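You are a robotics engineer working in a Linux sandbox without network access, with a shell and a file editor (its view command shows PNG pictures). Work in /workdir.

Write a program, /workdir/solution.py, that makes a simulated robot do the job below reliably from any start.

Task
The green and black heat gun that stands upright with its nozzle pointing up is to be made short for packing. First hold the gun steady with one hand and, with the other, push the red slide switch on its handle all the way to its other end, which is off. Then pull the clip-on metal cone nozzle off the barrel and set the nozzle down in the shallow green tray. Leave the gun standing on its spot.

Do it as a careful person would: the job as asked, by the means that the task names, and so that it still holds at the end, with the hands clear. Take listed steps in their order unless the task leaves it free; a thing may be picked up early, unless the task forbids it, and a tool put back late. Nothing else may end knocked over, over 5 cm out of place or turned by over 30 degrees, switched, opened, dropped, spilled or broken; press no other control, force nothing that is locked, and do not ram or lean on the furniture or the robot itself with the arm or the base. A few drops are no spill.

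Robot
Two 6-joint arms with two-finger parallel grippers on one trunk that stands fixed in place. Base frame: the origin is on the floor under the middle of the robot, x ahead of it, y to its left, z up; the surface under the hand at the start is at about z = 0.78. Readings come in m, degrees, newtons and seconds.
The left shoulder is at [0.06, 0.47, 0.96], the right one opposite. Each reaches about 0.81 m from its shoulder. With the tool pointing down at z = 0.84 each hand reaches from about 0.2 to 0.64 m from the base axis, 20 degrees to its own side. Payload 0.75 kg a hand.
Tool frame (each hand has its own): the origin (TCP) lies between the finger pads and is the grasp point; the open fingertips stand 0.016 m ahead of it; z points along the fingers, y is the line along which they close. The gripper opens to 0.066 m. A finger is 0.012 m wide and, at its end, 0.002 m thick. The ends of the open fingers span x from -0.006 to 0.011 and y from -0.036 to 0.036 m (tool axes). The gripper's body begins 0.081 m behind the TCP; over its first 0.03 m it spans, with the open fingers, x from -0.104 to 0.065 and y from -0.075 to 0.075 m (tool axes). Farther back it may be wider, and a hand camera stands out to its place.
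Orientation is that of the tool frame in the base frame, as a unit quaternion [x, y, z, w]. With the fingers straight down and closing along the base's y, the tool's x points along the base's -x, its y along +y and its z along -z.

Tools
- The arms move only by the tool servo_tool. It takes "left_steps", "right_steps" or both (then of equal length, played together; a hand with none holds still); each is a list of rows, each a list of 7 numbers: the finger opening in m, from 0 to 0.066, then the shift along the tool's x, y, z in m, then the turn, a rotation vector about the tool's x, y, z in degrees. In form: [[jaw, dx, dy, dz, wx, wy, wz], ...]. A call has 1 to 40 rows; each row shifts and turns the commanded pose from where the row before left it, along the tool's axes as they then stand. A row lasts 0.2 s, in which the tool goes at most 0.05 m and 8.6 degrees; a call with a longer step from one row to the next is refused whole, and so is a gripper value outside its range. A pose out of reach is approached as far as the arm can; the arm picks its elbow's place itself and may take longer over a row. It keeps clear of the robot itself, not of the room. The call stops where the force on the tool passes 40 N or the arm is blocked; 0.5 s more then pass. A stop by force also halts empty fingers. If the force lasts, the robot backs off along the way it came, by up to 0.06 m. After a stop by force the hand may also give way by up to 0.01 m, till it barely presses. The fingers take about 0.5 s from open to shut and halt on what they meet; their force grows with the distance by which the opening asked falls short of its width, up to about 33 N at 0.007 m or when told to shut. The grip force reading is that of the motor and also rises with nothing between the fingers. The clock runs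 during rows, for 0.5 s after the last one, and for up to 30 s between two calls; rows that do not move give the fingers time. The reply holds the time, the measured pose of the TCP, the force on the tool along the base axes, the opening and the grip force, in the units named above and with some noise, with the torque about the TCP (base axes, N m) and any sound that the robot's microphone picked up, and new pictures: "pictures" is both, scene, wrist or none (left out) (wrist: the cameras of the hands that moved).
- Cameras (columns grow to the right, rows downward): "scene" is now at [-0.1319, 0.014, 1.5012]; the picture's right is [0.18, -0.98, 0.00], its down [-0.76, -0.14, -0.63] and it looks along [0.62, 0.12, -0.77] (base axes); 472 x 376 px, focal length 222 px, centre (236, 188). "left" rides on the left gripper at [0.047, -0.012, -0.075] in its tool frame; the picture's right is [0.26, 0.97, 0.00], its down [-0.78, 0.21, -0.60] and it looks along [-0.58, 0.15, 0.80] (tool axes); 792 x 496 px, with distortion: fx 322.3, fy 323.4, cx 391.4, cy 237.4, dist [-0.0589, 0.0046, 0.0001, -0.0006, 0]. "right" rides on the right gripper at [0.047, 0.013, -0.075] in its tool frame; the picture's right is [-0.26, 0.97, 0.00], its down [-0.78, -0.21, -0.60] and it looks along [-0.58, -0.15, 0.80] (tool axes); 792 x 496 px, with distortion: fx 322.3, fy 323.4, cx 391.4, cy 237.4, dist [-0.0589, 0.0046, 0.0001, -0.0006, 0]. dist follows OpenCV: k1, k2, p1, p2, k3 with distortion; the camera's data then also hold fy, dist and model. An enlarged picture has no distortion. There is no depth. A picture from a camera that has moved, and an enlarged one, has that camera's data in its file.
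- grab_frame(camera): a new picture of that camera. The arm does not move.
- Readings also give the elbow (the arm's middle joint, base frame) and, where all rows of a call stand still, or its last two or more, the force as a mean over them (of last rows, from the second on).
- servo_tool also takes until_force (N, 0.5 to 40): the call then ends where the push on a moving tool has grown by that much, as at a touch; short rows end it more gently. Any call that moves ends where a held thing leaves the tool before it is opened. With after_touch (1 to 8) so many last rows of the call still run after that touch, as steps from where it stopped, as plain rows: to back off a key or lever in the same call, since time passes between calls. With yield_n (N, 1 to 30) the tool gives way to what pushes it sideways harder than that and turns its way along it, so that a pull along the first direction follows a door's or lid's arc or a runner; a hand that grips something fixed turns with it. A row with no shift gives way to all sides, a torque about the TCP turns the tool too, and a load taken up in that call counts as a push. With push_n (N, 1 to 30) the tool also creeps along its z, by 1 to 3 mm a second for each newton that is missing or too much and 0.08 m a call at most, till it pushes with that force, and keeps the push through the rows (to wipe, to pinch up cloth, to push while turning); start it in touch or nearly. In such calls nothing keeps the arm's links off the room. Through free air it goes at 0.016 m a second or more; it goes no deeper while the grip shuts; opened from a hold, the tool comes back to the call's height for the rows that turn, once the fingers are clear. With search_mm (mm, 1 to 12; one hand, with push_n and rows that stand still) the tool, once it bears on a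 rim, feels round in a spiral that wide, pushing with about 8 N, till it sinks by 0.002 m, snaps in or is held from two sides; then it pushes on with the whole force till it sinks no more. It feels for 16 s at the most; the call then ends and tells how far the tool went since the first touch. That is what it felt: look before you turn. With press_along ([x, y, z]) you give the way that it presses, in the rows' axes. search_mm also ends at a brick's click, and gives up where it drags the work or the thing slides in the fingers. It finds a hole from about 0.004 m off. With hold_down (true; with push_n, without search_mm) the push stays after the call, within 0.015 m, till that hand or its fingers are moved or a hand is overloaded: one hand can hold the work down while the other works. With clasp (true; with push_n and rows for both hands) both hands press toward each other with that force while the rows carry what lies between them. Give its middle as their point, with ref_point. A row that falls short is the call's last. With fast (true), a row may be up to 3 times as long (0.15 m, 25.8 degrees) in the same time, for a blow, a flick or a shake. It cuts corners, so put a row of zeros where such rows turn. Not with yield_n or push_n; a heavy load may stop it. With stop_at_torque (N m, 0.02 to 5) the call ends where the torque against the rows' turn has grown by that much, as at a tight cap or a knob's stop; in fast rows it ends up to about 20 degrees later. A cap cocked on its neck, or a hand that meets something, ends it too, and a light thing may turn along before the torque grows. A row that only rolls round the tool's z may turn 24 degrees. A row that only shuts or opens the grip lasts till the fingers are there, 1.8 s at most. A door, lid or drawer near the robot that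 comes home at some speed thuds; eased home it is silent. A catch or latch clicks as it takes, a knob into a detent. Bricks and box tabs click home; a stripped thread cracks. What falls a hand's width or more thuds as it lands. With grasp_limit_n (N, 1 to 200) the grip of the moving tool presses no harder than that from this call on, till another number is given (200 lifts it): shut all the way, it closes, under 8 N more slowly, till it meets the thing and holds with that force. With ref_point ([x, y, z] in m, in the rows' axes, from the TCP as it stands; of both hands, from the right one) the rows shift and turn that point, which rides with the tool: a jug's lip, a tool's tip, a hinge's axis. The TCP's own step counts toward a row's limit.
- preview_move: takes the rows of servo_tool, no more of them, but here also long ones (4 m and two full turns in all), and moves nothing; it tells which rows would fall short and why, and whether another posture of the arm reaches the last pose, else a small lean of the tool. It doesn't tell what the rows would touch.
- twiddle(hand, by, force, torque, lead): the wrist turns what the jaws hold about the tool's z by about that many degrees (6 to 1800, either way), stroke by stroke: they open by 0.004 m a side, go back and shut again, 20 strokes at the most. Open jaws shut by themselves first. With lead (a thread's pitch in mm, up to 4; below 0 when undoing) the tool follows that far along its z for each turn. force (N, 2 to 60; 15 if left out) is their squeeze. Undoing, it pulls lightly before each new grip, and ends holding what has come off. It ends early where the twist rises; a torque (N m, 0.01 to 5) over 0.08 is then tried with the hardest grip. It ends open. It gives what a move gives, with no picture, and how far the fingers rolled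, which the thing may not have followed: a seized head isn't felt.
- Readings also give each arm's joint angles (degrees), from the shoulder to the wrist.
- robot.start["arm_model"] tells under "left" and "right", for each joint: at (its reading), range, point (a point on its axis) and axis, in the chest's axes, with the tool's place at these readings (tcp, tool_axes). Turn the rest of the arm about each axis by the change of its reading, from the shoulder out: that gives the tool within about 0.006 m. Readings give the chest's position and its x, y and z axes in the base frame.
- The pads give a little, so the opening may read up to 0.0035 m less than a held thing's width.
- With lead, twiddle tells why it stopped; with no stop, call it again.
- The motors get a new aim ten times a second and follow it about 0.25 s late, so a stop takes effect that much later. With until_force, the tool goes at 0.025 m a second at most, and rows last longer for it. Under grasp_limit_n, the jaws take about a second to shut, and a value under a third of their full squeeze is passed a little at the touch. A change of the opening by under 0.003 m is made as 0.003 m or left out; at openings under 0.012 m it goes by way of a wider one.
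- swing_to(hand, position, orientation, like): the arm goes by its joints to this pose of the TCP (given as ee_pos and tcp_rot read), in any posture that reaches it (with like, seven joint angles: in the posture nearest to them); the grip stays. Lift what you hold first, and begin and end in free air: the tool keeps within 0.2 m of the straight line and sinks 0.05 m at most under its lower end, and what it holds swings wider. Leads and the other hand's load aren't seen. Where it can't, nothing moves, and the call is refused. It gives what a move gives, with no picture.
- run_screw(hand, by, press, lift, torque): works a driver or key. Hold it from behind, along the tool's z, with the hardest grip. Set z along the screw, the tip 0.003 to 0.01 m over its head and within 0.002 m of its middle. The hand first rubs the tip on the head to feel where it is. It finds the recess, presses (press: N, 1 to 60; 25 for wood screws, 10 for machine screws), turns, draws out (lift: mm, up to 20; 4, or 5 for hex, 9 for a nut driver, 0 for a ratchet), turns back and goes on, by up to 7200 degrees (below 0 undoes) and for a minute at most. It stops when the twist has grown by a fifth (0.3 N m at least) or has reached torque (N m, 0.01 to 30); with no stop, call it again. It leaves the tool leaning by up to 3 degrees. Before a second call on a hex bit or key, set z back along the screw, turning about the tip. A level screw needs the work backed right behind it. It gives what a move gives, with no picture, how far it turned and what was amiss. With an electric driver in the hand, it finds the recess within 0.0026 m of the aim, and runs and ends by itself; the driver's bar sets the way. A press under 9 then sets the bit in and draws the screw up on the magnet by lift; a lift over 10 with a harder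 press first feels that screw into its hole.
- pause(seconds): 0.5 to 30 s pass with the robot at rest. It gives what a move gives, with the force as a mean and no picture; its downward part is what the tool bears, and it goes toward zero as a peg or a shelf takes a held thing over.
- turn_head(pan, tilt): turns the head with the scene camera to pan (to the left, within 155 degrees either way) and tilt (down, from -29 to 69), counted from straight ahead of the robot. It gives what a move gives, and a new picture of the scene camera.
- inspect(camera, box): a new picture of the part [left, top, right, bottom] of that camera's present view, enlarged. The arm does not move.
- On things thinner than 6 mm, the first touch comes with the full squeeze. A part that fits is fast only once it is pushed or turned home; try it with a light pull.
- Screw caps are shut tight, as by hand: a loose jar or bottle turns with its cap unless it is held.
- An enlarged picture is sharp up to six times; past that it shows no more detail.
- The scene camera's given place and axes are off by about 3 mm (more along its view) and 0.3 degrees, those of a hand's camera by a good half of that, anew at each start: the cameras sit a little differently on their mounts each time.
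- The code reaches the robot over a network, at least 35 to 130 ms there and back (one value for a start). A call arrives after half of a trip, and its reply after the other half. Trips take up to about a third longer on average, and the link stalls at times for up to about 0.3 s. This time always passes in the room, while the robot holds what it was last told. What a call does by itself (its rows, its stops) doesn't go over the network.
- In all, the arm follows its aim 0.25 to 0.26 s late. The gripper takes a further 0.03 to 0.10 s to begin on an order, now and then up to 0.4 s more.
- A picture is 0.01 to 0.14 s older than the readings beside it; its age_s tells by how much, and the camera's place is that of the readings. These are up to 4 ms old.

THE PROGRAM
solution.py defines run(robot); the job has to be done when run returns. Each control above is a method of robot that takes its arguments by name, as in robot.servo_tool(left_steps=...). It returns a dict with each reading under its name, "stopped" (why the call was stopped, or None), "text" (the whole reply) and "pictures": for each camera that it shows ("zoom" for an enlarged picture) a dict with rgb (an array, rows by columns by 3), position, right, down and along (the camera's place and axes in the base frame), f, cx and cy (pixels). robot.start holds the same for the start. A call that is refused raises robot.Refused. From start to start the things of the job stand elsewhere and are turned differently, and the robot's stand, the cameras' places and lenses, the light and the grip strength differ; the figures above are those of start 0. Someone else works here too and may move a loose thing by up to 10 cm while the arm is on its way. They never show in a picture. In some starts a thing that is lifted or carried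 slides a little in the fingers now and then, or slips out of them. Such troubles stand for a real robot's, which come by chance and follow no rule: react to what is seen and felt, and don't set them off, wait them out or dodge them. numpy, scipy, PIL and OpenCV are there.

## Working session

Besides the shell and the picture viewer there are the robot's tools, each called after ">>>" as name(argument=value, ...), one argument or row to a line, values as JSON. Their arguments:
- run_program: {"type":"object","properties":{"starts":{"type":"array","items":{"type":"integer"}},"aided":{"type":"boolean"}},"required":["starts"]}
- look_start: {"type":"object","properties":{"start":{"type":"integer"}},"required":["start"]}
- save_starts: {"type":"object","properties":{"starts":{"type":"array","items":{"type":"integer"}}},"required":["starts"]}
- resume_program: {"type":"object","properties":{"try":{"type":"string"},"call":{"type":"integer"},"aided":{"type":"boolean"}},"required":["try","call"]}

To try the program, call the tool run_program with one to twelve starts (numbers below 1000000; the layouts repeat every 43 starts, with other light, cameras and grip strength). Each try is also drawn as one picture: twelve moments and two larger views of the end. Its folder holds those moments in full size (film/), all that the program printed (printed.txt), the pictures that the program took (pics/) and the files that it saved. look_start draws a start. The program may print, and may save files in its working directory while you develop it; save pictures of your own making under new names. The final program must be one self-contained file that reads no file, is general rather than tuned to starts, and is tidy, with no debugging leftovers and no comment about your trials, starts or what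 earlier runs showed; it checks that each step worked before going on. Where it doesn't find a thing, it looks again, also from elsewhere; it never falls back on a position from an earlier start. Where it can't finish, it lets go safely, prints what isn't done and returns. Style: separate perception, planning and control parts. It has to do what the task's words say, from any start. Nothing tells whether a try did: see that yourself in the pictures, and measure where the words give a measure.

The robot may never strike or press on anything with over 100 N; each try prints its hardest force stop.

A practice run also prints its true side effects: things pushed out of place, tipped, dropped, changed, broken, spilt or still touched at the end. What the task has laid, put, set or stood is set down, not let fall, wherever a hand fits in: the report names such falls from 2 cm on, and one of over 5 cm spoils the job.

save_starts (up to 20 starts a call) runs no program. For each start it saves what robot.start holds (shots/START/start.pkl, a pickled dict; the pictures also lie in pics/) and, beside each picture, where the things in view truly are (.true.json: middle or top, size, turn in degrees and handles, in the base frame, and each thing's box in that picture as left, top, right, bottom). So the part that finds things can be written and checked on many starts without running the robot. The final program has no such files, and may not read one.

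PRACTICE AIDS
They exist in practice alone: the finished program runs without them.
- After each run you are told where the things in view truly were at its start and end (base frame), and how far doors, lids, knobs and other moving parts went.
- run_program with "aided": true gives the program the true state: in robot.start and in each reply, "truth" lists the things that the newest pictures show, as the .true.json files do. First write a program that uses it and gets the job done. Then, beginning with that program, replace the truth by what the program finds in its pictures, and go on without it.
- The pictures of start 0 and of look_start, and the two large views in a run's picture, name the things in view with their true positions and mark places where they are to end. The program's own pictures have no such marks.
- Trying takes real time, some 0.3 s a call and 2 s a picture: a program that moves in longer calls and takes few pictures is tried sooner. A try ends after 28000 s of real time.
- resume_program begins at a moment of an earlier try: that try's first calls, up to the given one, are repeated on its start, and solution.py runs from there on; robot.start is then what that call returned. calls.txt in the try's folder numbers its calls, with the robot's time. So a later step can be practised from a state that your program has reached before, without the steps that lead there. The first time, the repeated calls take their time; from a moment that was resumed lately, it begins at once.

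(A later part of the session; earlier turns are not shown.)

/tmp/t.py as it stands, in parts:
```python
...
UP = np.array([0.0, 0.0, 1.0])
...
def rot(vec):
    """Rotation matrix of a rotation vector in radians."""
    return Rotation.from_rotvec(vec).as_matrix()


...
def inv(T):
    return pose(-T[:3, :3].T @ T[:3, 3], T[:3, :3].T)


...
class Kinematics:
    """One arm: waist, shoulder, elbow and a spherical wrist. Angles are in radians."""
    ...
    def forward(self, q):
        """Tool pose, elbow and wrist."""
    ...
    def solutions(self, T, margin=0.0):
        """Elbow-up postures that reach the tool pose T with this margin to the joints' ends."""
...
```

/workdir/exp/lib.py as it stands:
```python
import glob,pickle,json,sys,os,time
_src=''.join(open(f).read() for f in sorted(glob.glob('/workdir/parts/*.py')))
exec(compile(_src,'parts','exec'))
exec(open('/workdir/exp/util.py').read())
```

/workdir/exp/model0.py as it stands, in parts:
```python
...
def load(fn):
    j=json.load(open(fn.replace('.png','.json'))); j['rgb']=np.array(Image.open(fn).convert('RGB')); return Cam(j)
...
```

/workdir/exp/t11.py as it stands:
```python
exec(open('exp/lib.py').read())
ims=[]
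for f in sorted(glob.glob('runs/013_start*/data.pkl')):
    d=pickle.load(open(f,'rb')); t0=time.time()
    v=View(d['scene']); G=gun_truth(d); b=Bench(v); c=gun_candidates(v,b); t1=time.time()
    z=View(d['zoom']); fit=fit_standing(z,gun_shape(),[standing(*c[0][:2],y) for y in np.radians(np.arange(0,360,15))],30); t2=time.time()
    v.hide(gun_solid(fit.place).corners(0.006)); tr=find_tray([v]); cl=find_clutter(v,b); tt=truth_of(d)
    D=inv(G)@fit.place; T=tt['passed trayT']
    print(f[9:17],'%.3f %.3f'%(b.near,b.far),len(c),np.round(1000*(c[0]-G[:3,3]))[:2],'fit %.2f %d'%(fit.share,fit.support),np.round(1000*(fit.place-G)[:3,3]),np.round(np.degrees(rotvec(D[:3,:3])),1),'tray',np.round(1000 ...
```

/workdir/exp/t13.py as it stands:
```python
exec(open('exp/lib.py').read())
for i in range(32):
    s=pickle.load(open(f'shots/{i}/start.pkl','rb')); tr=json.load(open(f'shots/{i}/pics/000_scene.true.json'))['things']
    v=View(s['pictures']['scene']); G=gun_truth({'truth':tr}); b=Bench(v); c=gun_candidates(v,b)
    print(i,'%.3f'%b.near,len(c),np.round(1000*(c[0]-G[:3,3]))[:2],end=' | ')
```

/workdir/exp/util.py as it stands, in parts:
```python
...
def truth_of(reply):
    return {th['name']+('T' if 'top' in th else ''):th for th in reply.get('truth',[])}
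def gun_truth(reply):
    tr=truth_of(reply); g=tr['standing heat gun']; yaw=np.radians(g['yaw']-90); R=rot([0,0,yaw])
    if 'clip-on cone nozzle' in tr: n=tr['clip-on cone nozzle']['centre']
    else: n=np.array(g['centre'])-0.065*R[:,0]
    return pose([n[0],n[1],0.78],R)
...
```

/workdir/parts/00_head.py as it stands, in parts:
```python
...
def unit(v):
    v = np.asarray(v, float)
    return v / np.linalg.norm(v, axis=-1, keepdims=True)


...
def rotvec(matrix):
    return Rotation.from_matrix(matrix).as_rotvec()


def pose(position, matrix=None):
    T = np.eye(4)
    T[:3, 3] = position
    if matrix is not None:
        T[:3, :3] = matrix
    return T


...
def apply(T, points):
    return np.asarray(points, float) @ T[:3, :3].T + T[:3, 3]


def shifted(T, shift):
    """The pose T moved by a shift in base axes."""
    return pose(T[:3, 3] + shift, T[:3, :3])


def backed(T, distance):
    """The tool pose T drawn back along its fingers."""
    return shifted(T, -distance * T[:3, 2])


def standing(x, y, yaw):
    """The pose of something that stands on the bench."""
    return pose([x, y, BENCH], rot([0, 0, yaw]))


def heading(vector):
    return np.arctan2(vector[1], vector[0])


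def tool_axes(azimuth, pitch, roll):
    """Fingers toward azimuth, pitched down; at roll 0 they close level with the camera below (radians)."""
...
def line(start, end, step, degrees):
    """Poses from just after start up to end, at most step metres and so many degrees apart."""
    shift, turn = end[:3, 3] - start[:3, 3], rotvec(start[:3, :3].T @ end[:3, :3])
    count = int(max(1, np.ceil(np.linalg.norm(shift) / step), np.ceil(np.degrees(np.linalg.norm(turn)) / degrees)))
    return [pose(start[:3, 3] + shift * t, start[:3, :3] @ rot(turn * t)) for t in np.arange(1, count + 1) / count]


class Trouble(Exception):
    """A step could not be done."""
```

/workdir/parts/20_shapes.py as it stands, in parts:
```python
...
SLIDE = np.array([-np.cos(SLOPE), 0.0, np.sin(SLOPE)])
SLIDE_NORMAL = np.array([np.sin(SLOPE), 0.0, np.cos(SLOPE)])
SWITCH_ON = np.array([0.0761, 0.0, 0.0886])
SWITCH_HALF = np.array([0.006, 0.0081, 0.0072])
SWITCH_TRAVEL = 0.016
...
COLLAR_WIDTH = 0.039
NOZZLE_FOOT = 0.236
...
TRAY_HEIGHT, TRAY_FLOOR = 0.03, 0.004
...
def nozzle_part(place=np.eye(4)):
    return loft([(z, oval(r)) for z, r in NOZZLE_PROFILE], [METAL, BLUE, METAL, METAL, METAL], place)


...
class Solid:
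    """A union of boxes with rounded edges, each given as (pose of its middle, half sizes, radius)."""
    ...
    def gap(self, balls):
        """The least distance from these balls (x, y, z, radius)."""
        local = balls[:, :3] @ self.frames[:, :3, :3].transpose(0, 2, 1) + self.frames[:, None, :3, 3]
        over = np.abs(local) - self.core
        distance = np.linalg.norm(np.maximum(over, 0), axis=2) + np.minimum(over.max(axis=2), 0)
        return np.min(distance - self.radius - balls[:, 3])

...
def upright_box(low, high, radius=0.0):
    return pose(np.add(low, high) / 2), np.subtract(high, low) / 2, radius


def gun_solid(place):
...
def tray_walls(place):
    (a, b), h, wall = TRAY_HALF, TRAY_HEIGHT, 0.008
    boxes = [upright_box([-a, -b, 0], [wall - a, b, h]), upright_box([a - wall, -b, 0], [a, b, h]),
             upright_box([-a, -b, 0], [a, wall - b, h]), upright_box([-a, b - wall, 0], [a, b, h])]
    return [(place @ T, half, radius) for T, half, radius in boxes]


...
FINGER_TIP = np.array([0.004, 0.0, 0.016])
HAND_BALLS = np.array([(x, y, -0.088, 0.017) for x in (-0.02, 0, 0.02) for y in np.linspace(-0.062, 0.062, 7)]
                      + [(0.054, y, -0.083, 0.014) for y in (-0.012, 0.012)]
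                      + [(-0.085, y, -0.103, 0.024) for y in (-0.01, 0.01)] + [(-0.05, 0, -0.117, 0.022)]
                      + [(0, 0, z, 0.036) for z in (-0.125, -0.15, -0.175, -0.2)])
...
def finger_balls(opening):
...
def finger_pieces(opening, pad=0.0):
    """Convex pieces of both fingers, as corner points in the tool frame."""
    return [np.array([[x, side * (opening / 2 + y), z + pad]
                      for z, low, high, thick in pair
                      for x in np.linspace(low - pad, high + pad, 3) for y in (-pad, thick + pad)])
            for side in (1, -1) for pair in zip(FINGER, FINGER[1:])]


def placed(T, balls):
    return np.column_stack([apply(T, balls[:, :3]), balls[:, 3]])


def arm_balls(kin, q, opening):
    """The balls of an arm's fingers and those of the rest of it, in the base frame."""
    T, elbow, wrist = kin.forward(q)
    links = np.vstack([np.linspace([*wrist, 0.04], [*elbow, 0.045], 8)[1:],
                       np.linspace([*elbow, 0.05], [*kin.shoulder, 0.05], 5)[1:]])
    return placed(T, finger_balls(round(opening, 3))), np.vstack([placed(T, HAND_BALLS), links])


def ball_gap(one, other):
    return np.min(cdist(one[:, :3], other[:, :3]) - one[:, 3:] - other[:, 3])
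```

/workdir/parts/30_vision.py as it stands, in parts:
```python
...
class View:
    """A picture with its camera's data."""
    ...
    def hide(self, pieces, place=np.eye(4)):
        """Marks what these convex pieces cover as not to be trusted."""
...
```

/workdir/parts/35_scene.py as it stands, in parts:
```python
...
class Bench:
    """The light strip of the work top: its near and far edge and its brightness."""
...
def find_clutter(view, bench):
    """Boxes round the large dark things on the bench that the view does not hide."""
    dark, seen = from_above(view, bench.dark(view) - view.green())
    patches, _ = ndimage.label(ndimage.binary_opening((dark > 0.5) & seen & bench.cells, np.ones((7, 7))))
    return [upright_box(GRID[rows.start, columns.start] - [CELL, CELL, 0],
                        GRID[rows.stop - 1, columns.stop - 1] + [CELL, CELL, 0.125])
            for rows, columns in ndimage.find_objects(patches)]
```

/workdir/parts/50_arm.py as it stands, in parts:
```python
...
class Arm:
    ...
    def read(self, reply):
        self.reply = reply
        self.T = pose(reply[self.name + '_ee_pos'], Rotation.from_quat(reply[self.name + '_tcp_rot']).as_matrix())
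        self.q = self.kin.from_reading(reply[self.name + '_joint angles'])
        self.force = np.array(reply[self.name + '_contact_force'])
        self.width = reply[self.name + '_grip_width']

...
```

```bash
cd /workdir
cat > parts/40_plan.py <<'E'


# ----------------------------------------------------------------------------------------------
# Planning. Every option has a cost: about 1 for each thing that is tight, infinite if unsafe.
# ----------------------------------------------------------------------------------------------

OPEN = 0.066
STANDOFF = 0.1
PULL_LIFT = 0.05
HOVER = 0.07
PARK = np.radians([0, -25, 85, 0, 105, 0])
OTHER = {'left': 'right', 'right': 'left'}


class World:
    """What was last seen on the bench."""

    def __init__(self, bench, gun, tray, clutter):
        self.bench, self.gun, self.tray, self.clutter = bench, gun, tray, clutter

    def things(self):
        return self.clutter + tray_walls(self.tray)

    def room(self):
        shelf = upright_box([self.bench.far - 0.02, -2, BENCH + 0.47], [2, 2, 2])
        return Solid([upright_box([-1, -2, 0], [2, 2, BENCH]), shelf] + self.things())

    def with_gun_at(self, gun):
        return World(self.bench, gun, self.tray, self.clutter)


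def tightness(value, least, ample):
    return np.inf if value < least else 2 * (max(ample - value, 0) / (ample - least)) ** 2


def postures_through(kin, poses):
    """The best unbroken series of postures through the poses, and its cost."""
    margin, best = np.radians(10), (np.inf, None)
    for first in kin.solutions(poses[0], margin):
        series = [first]
        for T in poses[1:]:
            q = kin.nearest(T, series[-1], margin)
            if q is None or np.abs(q - series[-1]).max() > np.radians(45):
                break
            series.append(q)
        else:
            angles = np.degrees(series)
            cost = (tightness(np.abs(angles[:, 4]).min(), 17, 32) + 1.5 * tightness(angles[:, 2].min(), 47, 80)
                    + tightness(np.min(175 - np.abs(angles[:, [3, 5]])), 10, 30) + 0.3 * (angles[0, 3] / 120) ** 2)
            best = min(best, (cost, series), key=lambda option: option[0])
    return best


class Stance:
    """A way for one arm to work on a thing. The grip is the tool's pose in the thing's frame;
    the postures lead from there back to where the approach begins."""

    def __init__(self, kin, grip, poses, opening, cost):
        self.kin, self.grip, self.opening = kin, grip, opening
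        strain, self.postures = postures_through(kin, poses)
        self.cost = cost + strain

    @functools.cached_property
    def balls(self):
        return [arm_balls(self.kin, q, self.opening) for q in self.postures]

    def sweep(self):
        return np.vstack([part for parts in self.balls for part in parts])

    def add_clearance(self, room, gun, low=False):
        """Adds the cost of what is near. Low work brings the fingers down to the bench."""
        fingers, body = (np.vstack(part) for part in zip(*self.balls))
        self.cost += tightness(gun.gap(body), 0.012, 0.03)
        if low:
            self.cost += (tightness(room.gap(body), 0.008, 0.025) + tightness(gun.gap(fingers), 0.004, 0.03)
                          + tightness(Solid(room.boxes[1:]).gap(fingers), 0.001, 0.02))
        else:
            self.cost += tightness(room.gap(self.sweep()), 0.018, 0.04)


def cheapest(stances, count):
    return sorted((s for s in stances if s.cost < np.inf), key=lambda s: s.cost)[:count]


def clear_ones(stances, world, count, low=False):
    room, gun, stances = world.room(), gun_solid(world.gun), cheapest(stances, 5 * count)
    for stance in stances:
        stance.add_clearance(room, gun, low)
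    return cheapest(stances, count)


def approach_poses(T):
    return [backed(T, distance) for distance in np.linspace(0, STANDOFF, 4)]


def headings_from(kin, point, widest):
    return heading(point - kin.shoulder) + np.radians(np.arange(-widest, widest + 1, 15))


def barrel_holds(kin, world, also_at=()):
    """Ways to hold the gun round its barrel, where it stands and at these further places."""
    stances = []
    for azimuth, pitch, roll in itertools.product(headings_from(kin, world.gun[:3, 3], 60), (-10, 0, 12, 24), (0, np.pi)):
        R = tool_axes(azimuth, np.radians(pitch), roll)
        grip = inv(world.gun) @ pose(world.gun[:3, 3] + 0.175 * UP - R @ [FINGER_TIP[0], 0, -0.004], R)
        cost = 0.3 * ((pitch - 6) / 18) ** 2
        for place in also_at:
            cost += sum(s.cost for s in clear_ones([Stance(kin, grip, approach_poses(place @ grip), OPEN, 0)],
                                                   world.with_gun_at(place), 1)) or np.inf
        stances.append(Stance(kin, grip, approach_poses(world.gun @ grip), OPEN, cost))
    return clear_ones(stances, world, 24)


@functools.lru_cache(maxsize=1)
def push_grips():
    """Poses in the gun's frame at which the shut fingertips just touch the back of the switch,
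    with a cost that grows as the touch gets glancing or the hand comes near the gun."""
    switch = pose(SWITCH_ON, np.column_stack([SLIDE, np.cross(SLIDE_NORMAL, SLIDE), SLIDE_NORMAL]))
    normals = unit([(1, a, b) for a in np.linspace(-2, 2, 33) for b in np.linspace(-2, 2, 33)])
    tip = np.vstack(finger_pieces(0.0)[::3]) - FINGER_TIP
    gun = gun_solid(np.eye(4))
    gun, fingers, grips = Solid(gun.boxes[:-1]), finger_balls(0.0), []
    for angles in itertools.product(range(0, 360, 15), range(15, 80, 10), range(0, 360, 20)):
        R = tool_axes(*np.radians(angles))
        corners = tip @ R.T @ switch[:3, :3]
        rise = -0.0022 - corners[:, 2].min()
        if rise > 0.005:
            continue
        touches = []
        for slip in (0, 0.002):
            free = -(np.abs(normals) @ SWITCH_HALF + ((corners + [0, 0, rise + slip]) @ normals.T).max(axis=0))
            touches.append((np.max(free / normals[:, 0]), normals[np.argmax(free / normals[:, 0]), 0]))
        grip = pose(apply(switch, [touches[0][0], 0, rise]) - R @ FINGER_TIP, R)
        end = shifted(grip, SWITCH_TRAVEL * SLIDE)
        cost = (tightness(min(square for _, square in touches), 0.75, 1.0)
                + tightness(gun.gap(placed(end, HAND_BALLS)), 0.014, 0.035)
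                + tightness(gun.gap(placed(end, fingers[fingers[:, 2] < -0.01])), 0.004, 0.012))
        if cost < np.inf:
            grips.append((grip, cost))
    return grips


def switch_pushes(kin, world):
    stances = []
    for grip, cost in push_grips():
        T = world.gun @ grip
        poses = [world.gun @ shifted(grip, SWITCH_TRAVEL * SLIDE)] + approach_poses(T)[1:]
        stances.append(Stance(kin, grip, poses, 0.0, cost))
    return clear_ones(stances, world, 50)


def nozzle_pulls(kin, world):
    """Ways to pull the nozzle by its collar. A steep hand can later set it down more upright."""
    stances = []
    for azimuth, pitch in itertools.product(headings_from(kin, world.gun[:3, 3], 60), range(0, 41, 8)):
        R = tool_axes(azimuth, np.radians(pitch), 0)
        T = pose(world.gun[:3, 3] + 0.2455 * UP - R @ [FINGER_TIP[0], 0, 0.001 - 0.005 * R[2, 2]], R)
        poses = [shifted(T, PULL_LIFT * UP)] + approach_poses(T)
        stances.append(Stance(kin, inv(world.gun) @ T, poses, OPEN, 0.6 * ((40 - pitch) / 30) ** 2))
    return clear_ones(stances, world, 24)


def nozzle_picks(kin, world, nozzle):
    """Ways to take a loose nozzle by its collar with the fingertips just clear of what it rests on."""
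    floor, collar = nozzle_part(nozzle)[0][:, 2].min(), apply(nozzle, [0, 0, 0.009])
    tips, stances = np.vstack(finger_pieces(OPEN)[::3]), []
    for spin, swing in itertools.product(np.radians(np.arange(0, 360, 15)), repeat=2):
        R = nozzle[:3, :3] @ rot([0, 0, spin]) @ rot([0, swing, 0])
        if R[2, 2] > -0.7 or abs(R[2, 1]) > 0.3:
            continue
        T = pose(collar - FINGER_TIP[0] * R[:, 0], R)
        back = max(0, (floor + 0.002 - apply(T, tips)[:, 2].min()) / -R[2, 2])
        T = backed(T, back)
        stances.append(Stance(kin, inv(nozzle) @ T, approach_poses(T), OPEN, tightness(-back, -0.013, -0.004)))
    return clear_ones(stances, world, 30, low=True)


def nozzle_layings(kin, world, nozzle):
    """Ways to set the nozzle, held at this pose in the tool's frame, on the tray's floor,
    either near upright or flat on its side."""
    points = np.vstack([nozzle_part(nozzle)[0]] + finger_pieces(COLLAR_WIDTH)[::3])
    middle, stances = apply(nozzle, [0, 0, 0.02]), []
    for azimuth, pitch, roll in itertools.product(headings_from(kin, world.tray[:3, 3], 75), range(40, 91, 5), (0, np.pi)):
        R = tool_axes(azimuth, np.radians(pitch), roll)
        tilt = np.degrees(np.arccos(np.clip(R[2] @ nozzle[:3, 2], -1, 1)))
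        topple = min((tilt / 25) ** 2, 2 + ((tilt - 100) / 25) ** 2)
        for offset in ((0, 0), (0.04, 0), (-0.04, 0), (0, 0.025), (0, -0.025)):
            position = apply(world.tray, [*offset, 0]) - R @ middle
            position[2] = BENCH + TRAY_FLOOR - (points @ R[2]).min()
            T = pose(position, R)
            stances.append(Stance(kin, inv(world.tray) @ T, [shifted(T, up * UP) for up in (0, HOVER / 2, HOVER)],
                                  COLLAR_WIDTH, topple + 0.3 * any(offset)))
    return clear_ones(stances, world, 100, low=True)


def best_beside(stances, balls):
    """The cost and the best of the stances while the other arm stands at these balls."""
    best = (np.inf, None)
    for stance in stances:
        if stance.cost < best[0]:
            cost = stance.cost + tightness(ball_gap(stance.sweep(), balls), 0.022, 0.05)
            best = min(best, (cost, stance), key=lambda option: option[0])
    return best


def plan_hold(kins, world, tasks):
    """The cost, the arm and the hold that best let the other arm do the first task. The later tasks
    count too, but can have another hold."""
    regrip, options = 1.5, []
    for name, kin in kins.items():
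        ways = [task(kins[OTHER[name]], world) for task in tasks]
        for hold in barrel_holds(kin, world):
            costs = [best_beside(stances, np.vstack(hold.balls[0]))[0] + (carry_cost(kins[OTHER[name]], world)
                     if task is nozzle_pulls else 0) for task, stances in zip(tasks, ways)]
            options.append((name, hold, np.array(costs)))
    if not options:
        return np.inf, None, None
    anew = regrip + np.min([hold.cost + costs for _, hold, costs in options], axis=0)
    return min(((hold.cost + costs[0] + np.minimum(costs, anew)[1:].sum(), name, hold) for name, hold, costs in options),
               key=lambda option: option[0])


def carry_cost(kin, world):
    return tightness(-np.linalg.norm(world.tray[:2, 3] - kin.shoulder[:2]), -0.7, -0.55)


def nearer_places(kins, world):
    """Free places near the gun's own at which both arms reach it better, the best first."""
    x, y, yaw = *world.gun[:2, 3], heading(world.gun[:, 0])
    outline = np.array([(0, 0, 0.02, 0.043), (0.06, 0, 0.03, 0.025), (0.11, 0, 0.02, 0.025),
                        (0.155, -0.024, 0.02, 0.016), (0.155, 0.024, 0.02, 0.016)])
    things, options = Solid(world.things()), []
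    nearest = min(things.gap(placed(world.gun, outline)), 0.015)
    for dx, dy, turn in itertools.product(np.arange(-3, 4) * 0.025, np.arange(-9, 10) * 0.02, np.radians([-25, 0, 25])):
        place = standing(x + dx, y + dy, yaw + turn)
        feet = placed(place, outline)
        reach = max(np.linalg.norm(place[:2, 3] - kin.shoulder[:2]) for kin in kins.values())
        if (np.hypot(dx, dy) > 0.02 and np.min(feet[:, 0] - feet[:, 3]) > world.bench.near + 0.005
                and np.max(feet[:, 0] + feet[:, 3]) < world.bench.far - 0.005 and things.gap(feet) > 0.015
                and min(things.gap(placed(T, outline)) for T in line(world.gun, place, 0.02, 8)) >= nearest):
            options.append((np.hypot(dx, dy) + 0.05 * abs(turn) + 4 * max(reach - 0.72, 0), place))
    return [place for _, place in sorted(options, key=lambda option: option[0])]


def plan_shift(kins, world, place):
    """The cost, the arm and the hold with which to move the gun to a place."""
    return min(((hold.cost, name, hold) for name, kin in kins.items() for hold in barrel_holds(kin, world, [place])),
               key=lambda option: option[0], default=(np.inf, None, None))


def plan_route(kin, start, goal, opening, world, other):
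    """Postures that lead from start to goal by straight joint moves, clear of the room, the gun
    and the other arm's balls."""
    room, gun = world.room(), gun_solid(world.gun)

    def gaps(q):
        balls = np.vstack(arm_balls(kin, q, opening))
        return np.array([room.gap(balls), gun.gap(balls), ball_gap(balls, other)])

    wanted = np.minimum([0.045, 0.04, 0.05], np.minimum(gaps(start), gaps(goal)) - 0.004)

    def clear(a, b):
        count = 2 + int(np.abs((b - a) * [1, 1, 1, 0.4, 0.4, 0.2]).max() / np.radians(2))
        return all(np.all(gaps(q) > wanted) for q in np.linspace(a, b, count))

    def detours(q):
        T = kin.forward(q)[0]
        found = (kin.nearest(shifted(backed(T, back), up * UP), q, np.radians(5))
                 for back, up in ((0.06, 0.02), (0, 0.08), (0.06, 0.1), (0.12, 0.06), (0.04, 0.2), (0.12, 0.2)))
        return [via for via in found if via is not None]

    def length(vias):
        return np.abs(np.diff([start, *vias, goal], axis=0)).max(axis=1).sum() + 0.5 * len(vias)

    outs, ins = detours(start), detours(goal)
    highs = [np.r_[waist, PARK[1:3], wrist[3:]] for waist in (PARK[0], start[0], goal[0]) for wrist in (PARK, start, goal)]
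    routes = sorted(([via for via in vias if via is not None]
                     for vias in itertools.product([None] + outs, [None] + highs, [None] + ins)), key=length)
    known = {}
    for vias in routes:
        legs = list(zip([start] + vias, vias + [goal]))
        for a, b in legs:
            key = id(a), id(b)
            if key not in known:
                known[key] = clear(a, b)
            if not known[key]:
                break
        else:
            return [q for a, b in legs for q in short_swings(kin, a, b)]
    raise Trouble('there is no free way for the arm')


def short_swings(kin, a, b):
    """Splits a joint move until the tool stays near a straight line in each piece."""
    postures = np.linspace(a, b, 9)
    path = np.array([kin.forward(q)[0][:3, 3] for q in postures])
    if np.abs(path - np.linspace(path[0], path[-1], 9)).max() < 0.09 and path[:, 2].min() > path[[0, -1], 2].min() - 0.025:
        return [b]
    middle = max(postures[3:6], key=lambda q: abs(q[4]))
    return short_swings(kin, a, middle) + short_swings(kin, middle, b)
E
sed -i '/^OPEN = 0.066$/,+2d' parts/50_arm.py
cat > exp/t14.py <<'E'
exec(open('exp/lib.py').read())
def world_of(i):
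    s=pickle.load(open(f'shots/{i}/start.pkl','rb')); tr=json.load(open(f'shots/{i}/pics/000_scene.true.json'))['things']
    v=View(s['pictures']['scene']); G=gun_truth({'truth':tr}); b=Bench(v); T=truth_of({'truth':tr})['passed trayT']
    kins={n:Kinematics(s['arm_model'][n],np.array(s['chest position'])) for n in('left','right')}
    v.hide(gun_solid(G).corners(0.006))
    return kins,World(b,G,standing(*T['top'][:2],np.radians(T['yaw'])),find_clutter(v,b))
def desc(s,frame):
    if s is None: return 'None'
    R=(frame@s.grip)[:3,:3]; az=heading(R[:,2]); p=np.arcsin(-R[2,2]); R0=tool_axes(az,p,0); roll=np.arctan2(R[:,0]@R0[:,1],R[:,0]@R0[:,0])
    return '%.1f(az%.0f p%.0f r%.0f q5 %.0f)'%(s.cost,np.degrees(az),np.degrees(p),np.degrees(roll),np.degrees(s.postures[0][4]))
if __name__=='__main__':
  t0=time.time(); print(len(push_grips()),time.time()-t0)
  for i in map(int,sys.argv[1:]):
    kins,w=world_of(i); t0=time.time()
    cost,name,hold=plan_hold(kins,w,[switch_pushes,nozzle_pulls]); t1=time.time()
    print(i,'hdir %.0f'%np.degrees(heading(w.gun[:,0])),'cost %.1f'%cost,name,end=' ')
    if cost<np.inf:
        c,p=best_beside(switch_pushes(kins[OTHER[name]],w),np.vstack(hold.balls[0])); print(desc(hold,w.gun),'push %.1f'%c,desc(p,w.gun),end=' ')
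        c2,n2,h2=plan_hold(kins,w,[nozzle_pulls]); c,p=best_beside(nozzle_pulls(kins[OTHER[n2]],w),np.vstack(h2.balls[0])); print('|',n2,'pull %.1f'%c,desc(p,w.gun),end=' ')
        c,l=best_beside(nozzle_layings(kins[OTHER[n2]],w,inv(p.grip)@pose([0,0,NOZZLE_FOOT])),np.vstack(h2.balls[0])); print('lay',desc(l,w.tray),end=' ')
    print('%.1fs'%(t1-t0),flush=True)
E
python3 exp/t14.py $(seq 0 31)
```

```text
1008 0.5214393138885498
0 hdir -164 cost 1.3 right 0.3(az92 p12 r-0 q5 -58) push 0.0 0.0(az-44 p15 r-40 q5 -38) | right pull 1.0 0.6(az-78 p16 r-0 q5 40) lay 1.5(az8 p40 r0 q5 -42) 1.6s
1 hdir -93 cost 7.7 left 1.8(az-77 p-0 r0 q5 -30) push 0.0 0.0(az12 p15 r-60 q5 -66) | right pull 4.2 4.0(az-77 p-0 r0 q5 -22) lay 2.0(az-68 p80 r180 q5 37) 0.8s
2 hdir 128 cost 1.3 right 0.2(az92 p12 r-0 q5 -61) push 0.0 0.0(az-82 p55 r20 q5 37) | right pull 1.0 0.8(az-85 p16 r-0 q5 40) lay 1.3(az-13 p40 r0 q5 -37) 1.6s
3 hdir 15 cost 0.9 right 0.2(az25 p-0 r0 q5 -71) push 0.1 0.1(az-90 p15 r60 q5 -47) | right pull 0.6 0.3(az-95 p24 r0 q5 42) lay 1.1(az-3 p40 r0 q5 -37) 1.0s
4 hdir -87 cost 2.0 left 0.0(az-53 p12 r0 q5 -34) push 0.0 0.0(az48 p25 r-80 q5 -31) | right pull 0.3 0.0(az-83 p40 r-0 q5 51) lay 0.4(az-115 p45 r0 q5 55) 1.2s
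5 hdir 103 cost 3.7 right 0.2(az99 p12 r-0 q5 76) push 0.2 0.2(az-32 p25 r80 q5 -30) | right pull 3.4 3.0(az-73 p-0 r0 q5 -23) lay 2.0(az-54 p80 r180 q5 37) 1.3s
6 hdir 160 cost 3.6 right 1.6(az31 p-0 r0 q5 -66) push 0.2 0.1(az-80 p15 r20 q5 -37) | right pull 1.9 1.5(az-92 p8 r0 q5 -41) lay 2.0(az-73 p75 r180 q5 35) 1.5s
7 hdir 19 cost 1.5 right 0.1(az81 p12 r0 q5 -58) push 0.1 0.1(az-86 p15 r-20 q5 -40) | right pull 1.3 1.0(az-95 p16 r0 q5 41) lay 1.5(az2 p40 r0 q5 40) 0.9s
8 hdir 110 cost inf right 0.7s
9 hdir -95 cost 1.9 left 0.0(az-55 p12 r-0 q5 -41) push 0.0 0.0(az55 p25 r140 q5 -31) | right pull 0.3 0.0(az-100 p40 r-0 q5 63) lay 0.5(az-85 p55 r-0 q5 44) 1.4s
10 hdir 158 cost 4.1 right 0.2(az99 p12 r-0 q5 77) push 0.1 0.1(az-82 p15 r-40 q5 -35) | right pull 3.9 3.5(az-73 p-0 r0 q5 -23) lay 2.4(az-65 p70 r180 q5 46) 1.2s
11 hdir -139 cost 0.6 right 0.2(az94 p-0 r180 q5 -67) push 0.1 0.1(az-34 p15 r-60 q5 -42) | right pull 0.4 0.3(az-79 p24 r-0 q5 42) lay 1.1(az18 p45 r0 q5 46) 1.5s
12 hdir 94 cost inf right 0.6s
13 hdir 2 cost 0.8 right 0.1(az73 p12 r-0 q5 -50) push 0.1 0.1(az-103 p15 r60 q5 -53) | right pull 0.6 0.3(az-99 p24 r-0 q5 42) lay 1.1(az-58 p40 r0 q5 -38) 1.0s
14 hdir -47 cost 2.3 left 0.1(az-56 p12 r-0 q5 -31) push 0.0 0.0(az148 p55 r180 q5 76) | right pull 0.6 0.5(az-101 p24 r-0 q5 43) lay 1.1(az15 p40 r-0 q5 50) 0.9s
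15 hdir -73 cost 2.1 left 0.1(az-51 p12 r0 q5 -30) push 0.0 0.0(az47 p15 r-60 q5 -44) | right pull 0.4 0.1(az-81 p32 r0 q5 46) lay 0.6(az46 p45 r0 q5 62) 1.0s
16 hdir 13 cost 0.4 right 0.2(az105 p-0 r0 q5 -77) push 0.1 0.1(az-92 p15 r60 q5 -51) | right pull 0.1 0.0(az-81 p40 r-0 q5 40) lay 0.5(az-69 p55 r-0 q5 32) 1.1s
17 hdir -66 cost 2.0 left 0.0(az-49 p12 r0 q5 -39) push 0.0 0.0(az39 p15 r-60 q5 -41) | right pull 0.3 0.0(az-94 p40 r0 q5 64) lay 0.5(az46 p55 r0 q5 41) 0.9s
18 hdir -136 cost 4.2 right 1.3(az87 p12 r-0 q5 -58) push 0.2 0.2(az-31 p15 r-60 q5 -35) | right pull 2.7 2.2(az-78 p8 r-0 q5 40) lay 2.0(az-54 p75 r180 q5 32) 1.4s
19 hdir -171 cost 2.1 right 0.2(az73 p-0 r180 q5 -52) push 0.2 0.2(az-51 p15 r40 q5 -33) | right pull 1.8 1.5(az-75 p8 r0 q5 -41) lay 2.0(az-83 p75 r180 q5 35) 1.4s
20 hdir -135 cost inf right 0.7s
21 hdir -33 cost 2.5 left 0.8(az-67 p-0 r0 q5 -30) push 0.1 0.1(az117 p55 r20 q5 68) | left pull 0.1 0.1(az104 p40 r0 q5 78) lay None 0.8s
22 hdir -171 cost 3.9 right 0.7(az101 p12 r0 q5 78) push 0.2 0.2(az-51 p15 r-100 q5 -29) | right pull 3.0 2.8(az-77 p-0 r0 q5 -24) lay 2.0(az-86 p80 r180 q5 52) 1.3s
23 hdir -129 cost 0.5 right 0.2(az88 p12 r-0 q5 -42) push 0.1 0.1(az-24 p15 r-80 q5 -56) | right pull 0.3 0.0(az-93 p40 r0 q5 63) lay 0.5(az15 p55 r0 q5 32) 1.6s
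24 hdir -92 cost 2.5 left 0.1(az-69 p12 r0 q5 -32) push 0.1 0.1(az13 p15 r-80 q5 -58) | right pull 0.7 0.4(az-84 p24 r0 q5 42) lay 1.1(az25 p40 r-0 q5 51) 1.1s
25 hdir -116 cost 2.3 left 0.5(az-56 p-0 r0 q5 -35) push 0.1 0.1(az19 p25 r-20 q5 -43) | right pull 1.6 1.4(az-71 p-0 r0 q5 -28) lay 2.0(az-76 p80 r180 q5 46) 1.1s
26 hdir -128 cost 1.7 right 0.2(az90 p12 r0 q5 -59) push 0.2 0.2(az-23 p15 r-60 q5 -45) | right pull 1.2 0.9(az-80 p16 r-0 q5 41) lay 1.4(az-95 p40 r0 q5 50) 1.5s
27 hdir -124 cost 4.2 left 0.3(az-94 p-0 r180 q5 -50) push 0.1 0.1(az26 p25 r-60 q5 -51) | right pull 1.8 1.4(az-94 p8 r0 q5 -41) lay 2.0(az-103 p75 r180 q5 41) 1.1s
28 hdir -131 cost 0.4 right 0.2(az101 p-0 r180 q5 -70) push 0.1 0.1(az-26 p15 r-60 q5 -55) | right pull 0.1 0.0(az-85 p40 r0 q5 51) lay 0.7(az15 p50 r0 q5 33) 1.6s
29 hdir -58 cost 3.2 left 0.1(az-54 p12 r-0 q5 -33) push 0.2 0.2(az62 p15 r-100 q5 -31) | right pull 0.5 0.3(az-69 p24 r-0 q5 42) lay 1.1(az41 p45 r-0 q5 46) 0.6s
30 hdir 15 cost 0.8 left 0.1(az-72 p-0 r0 q5 -39) push 0.1 0.1(az135 p25 r-140 q5 88) | left pull 0.1 0.1(az115 p40 r0 q5 79) lay None 1.1s
31 hdir -53 cost inf right 0.7s
```

```bash
cd /workdir && python3 - <<'E'
p='parts/40_plan.py'; s=open(p).read()
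s=s.replace('''def plan_route(''','''def plan_nearer(kins, world, tasks):
    """The cost of the tasks after a move of the gun, and the place to move it to."""
    best, tried = (np.inf, None), []
    for place in nearer_places(kins, world):
        if all(np.abs(place - other).max() > 0.035 for other in tried):
            tried.append(place)
            cost = plan_hold(kins, world.with_gun_at(place), tasks)[0] + 0.5 * plan_shift(kins, world, place)[0]
            best = min(best, (cost, place), key=lambda option: option[0])
            if best[0] < 3.5 + 0.5 * len(tried) or len(tried) == 15:
                break
    return best


def plan_route(''')
open(p,'w').write(s)
E
cat > exp/t15.py <<'E'
exec(open('exp/t14.py').read().split("if __name__")[0])
for i in map(int,sys.argv[1:]):
    kins,w=world_of(i); t0=time.time(); tasks=[switch_pushes,nozzle_pulls]
    c,P=plan_nearer(kins,w,tasks); print(i,'cost %.1f'%c,'%.1fs'%(time.time()-t0),end=' ')
    if P is None: print(len(nearer_places(kins,w))); continue
    print(np.round((P-w.gun)[:2,3],3),np.round(np.degrees(rotvec((inv(w.gun)@P)[:3,:3]))[2]),end=' ')
    cs,n,h=plan_shift(kins,w,P); print('shift',n,desc(h,w.gun),end=' ')
    w=w.with_gun_at(P); cost,name,hold=plan_hold(kins,w,tasks); c,p=best_beside(switch_pushes(kins[OTHER[name]],w),np.vstack(hold.balls[0])); print(name,desc(hold,w.gun),'push %.1f'%c,desc(p,w.gun),end=' ')
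    c2,n2,h2=plan_hold(kins,w,[nozzle_pulls]); c,p=best_beside(nozzle_pulls(kins[OTHER[n2]],w),np.vstack(h2.balls[0])); print('|',n2,'pull %.1f'%c,desc(p,w.gun))
E
python3 exp/t15.py 8 12 20 31 1
```

```text
8 cost 7.9 10.7s [-0.025  0.1  ] 0.0 shift right 0.3(az-38 p12 r0 q5 84) right 0.1(az70 p12 r-0 q5 -64) push 0.5 0.5(az-40 p25 r-140 q5 36) | left pull 0.1 0.1(az100 p40 r-0 q5 80)
12 cost 2.9 1.8s [-0.05  0.1 ] 0.0 shift right 0.1(az13 p12 r-0 q5 -53) right 0.2(az104 p12 r0 q5 80) push 0.1 0.1(az-41 p25 r-120 q5 -30) | right pull 2.5 2.3(az-81 p-0 r0 q5 -25)
20 cost 0.8 1.5s [0.  0.1] 0.0 shift right 0.1(az47 p12 r-0 q5 -54) left 0.4(az-49 p-0 r0 q5 -36) push 0.1 0.1(az60 p35 r-100 q5 -34) | left pull 0.1 0.1(az89 p40 r0 q5 63)
31 cost 1.0 1.1s [0.   0.08] 0.0 shift right 0.2(az-21 p12 r180 q5 87) left 0.7(az-73 p-0 r0 q5 -30) push 0.0 0.0(az157 p45 r-160 q5 89) | left pull 0.1 0.0(az65 p40 r-0 q5 42)
1 cost 4.2 4.2s [-0.025  0.02 ] 25.0 shift right 0.1(az24 p12 r0 q5 -48) left 0.2(az-63 p-0 r0 q5 -31) push 0.0 0.0(az112 p55 r100 q5 65) | right pull 2.2 2.0(az-78 p-0 r0 q5 -25)
```

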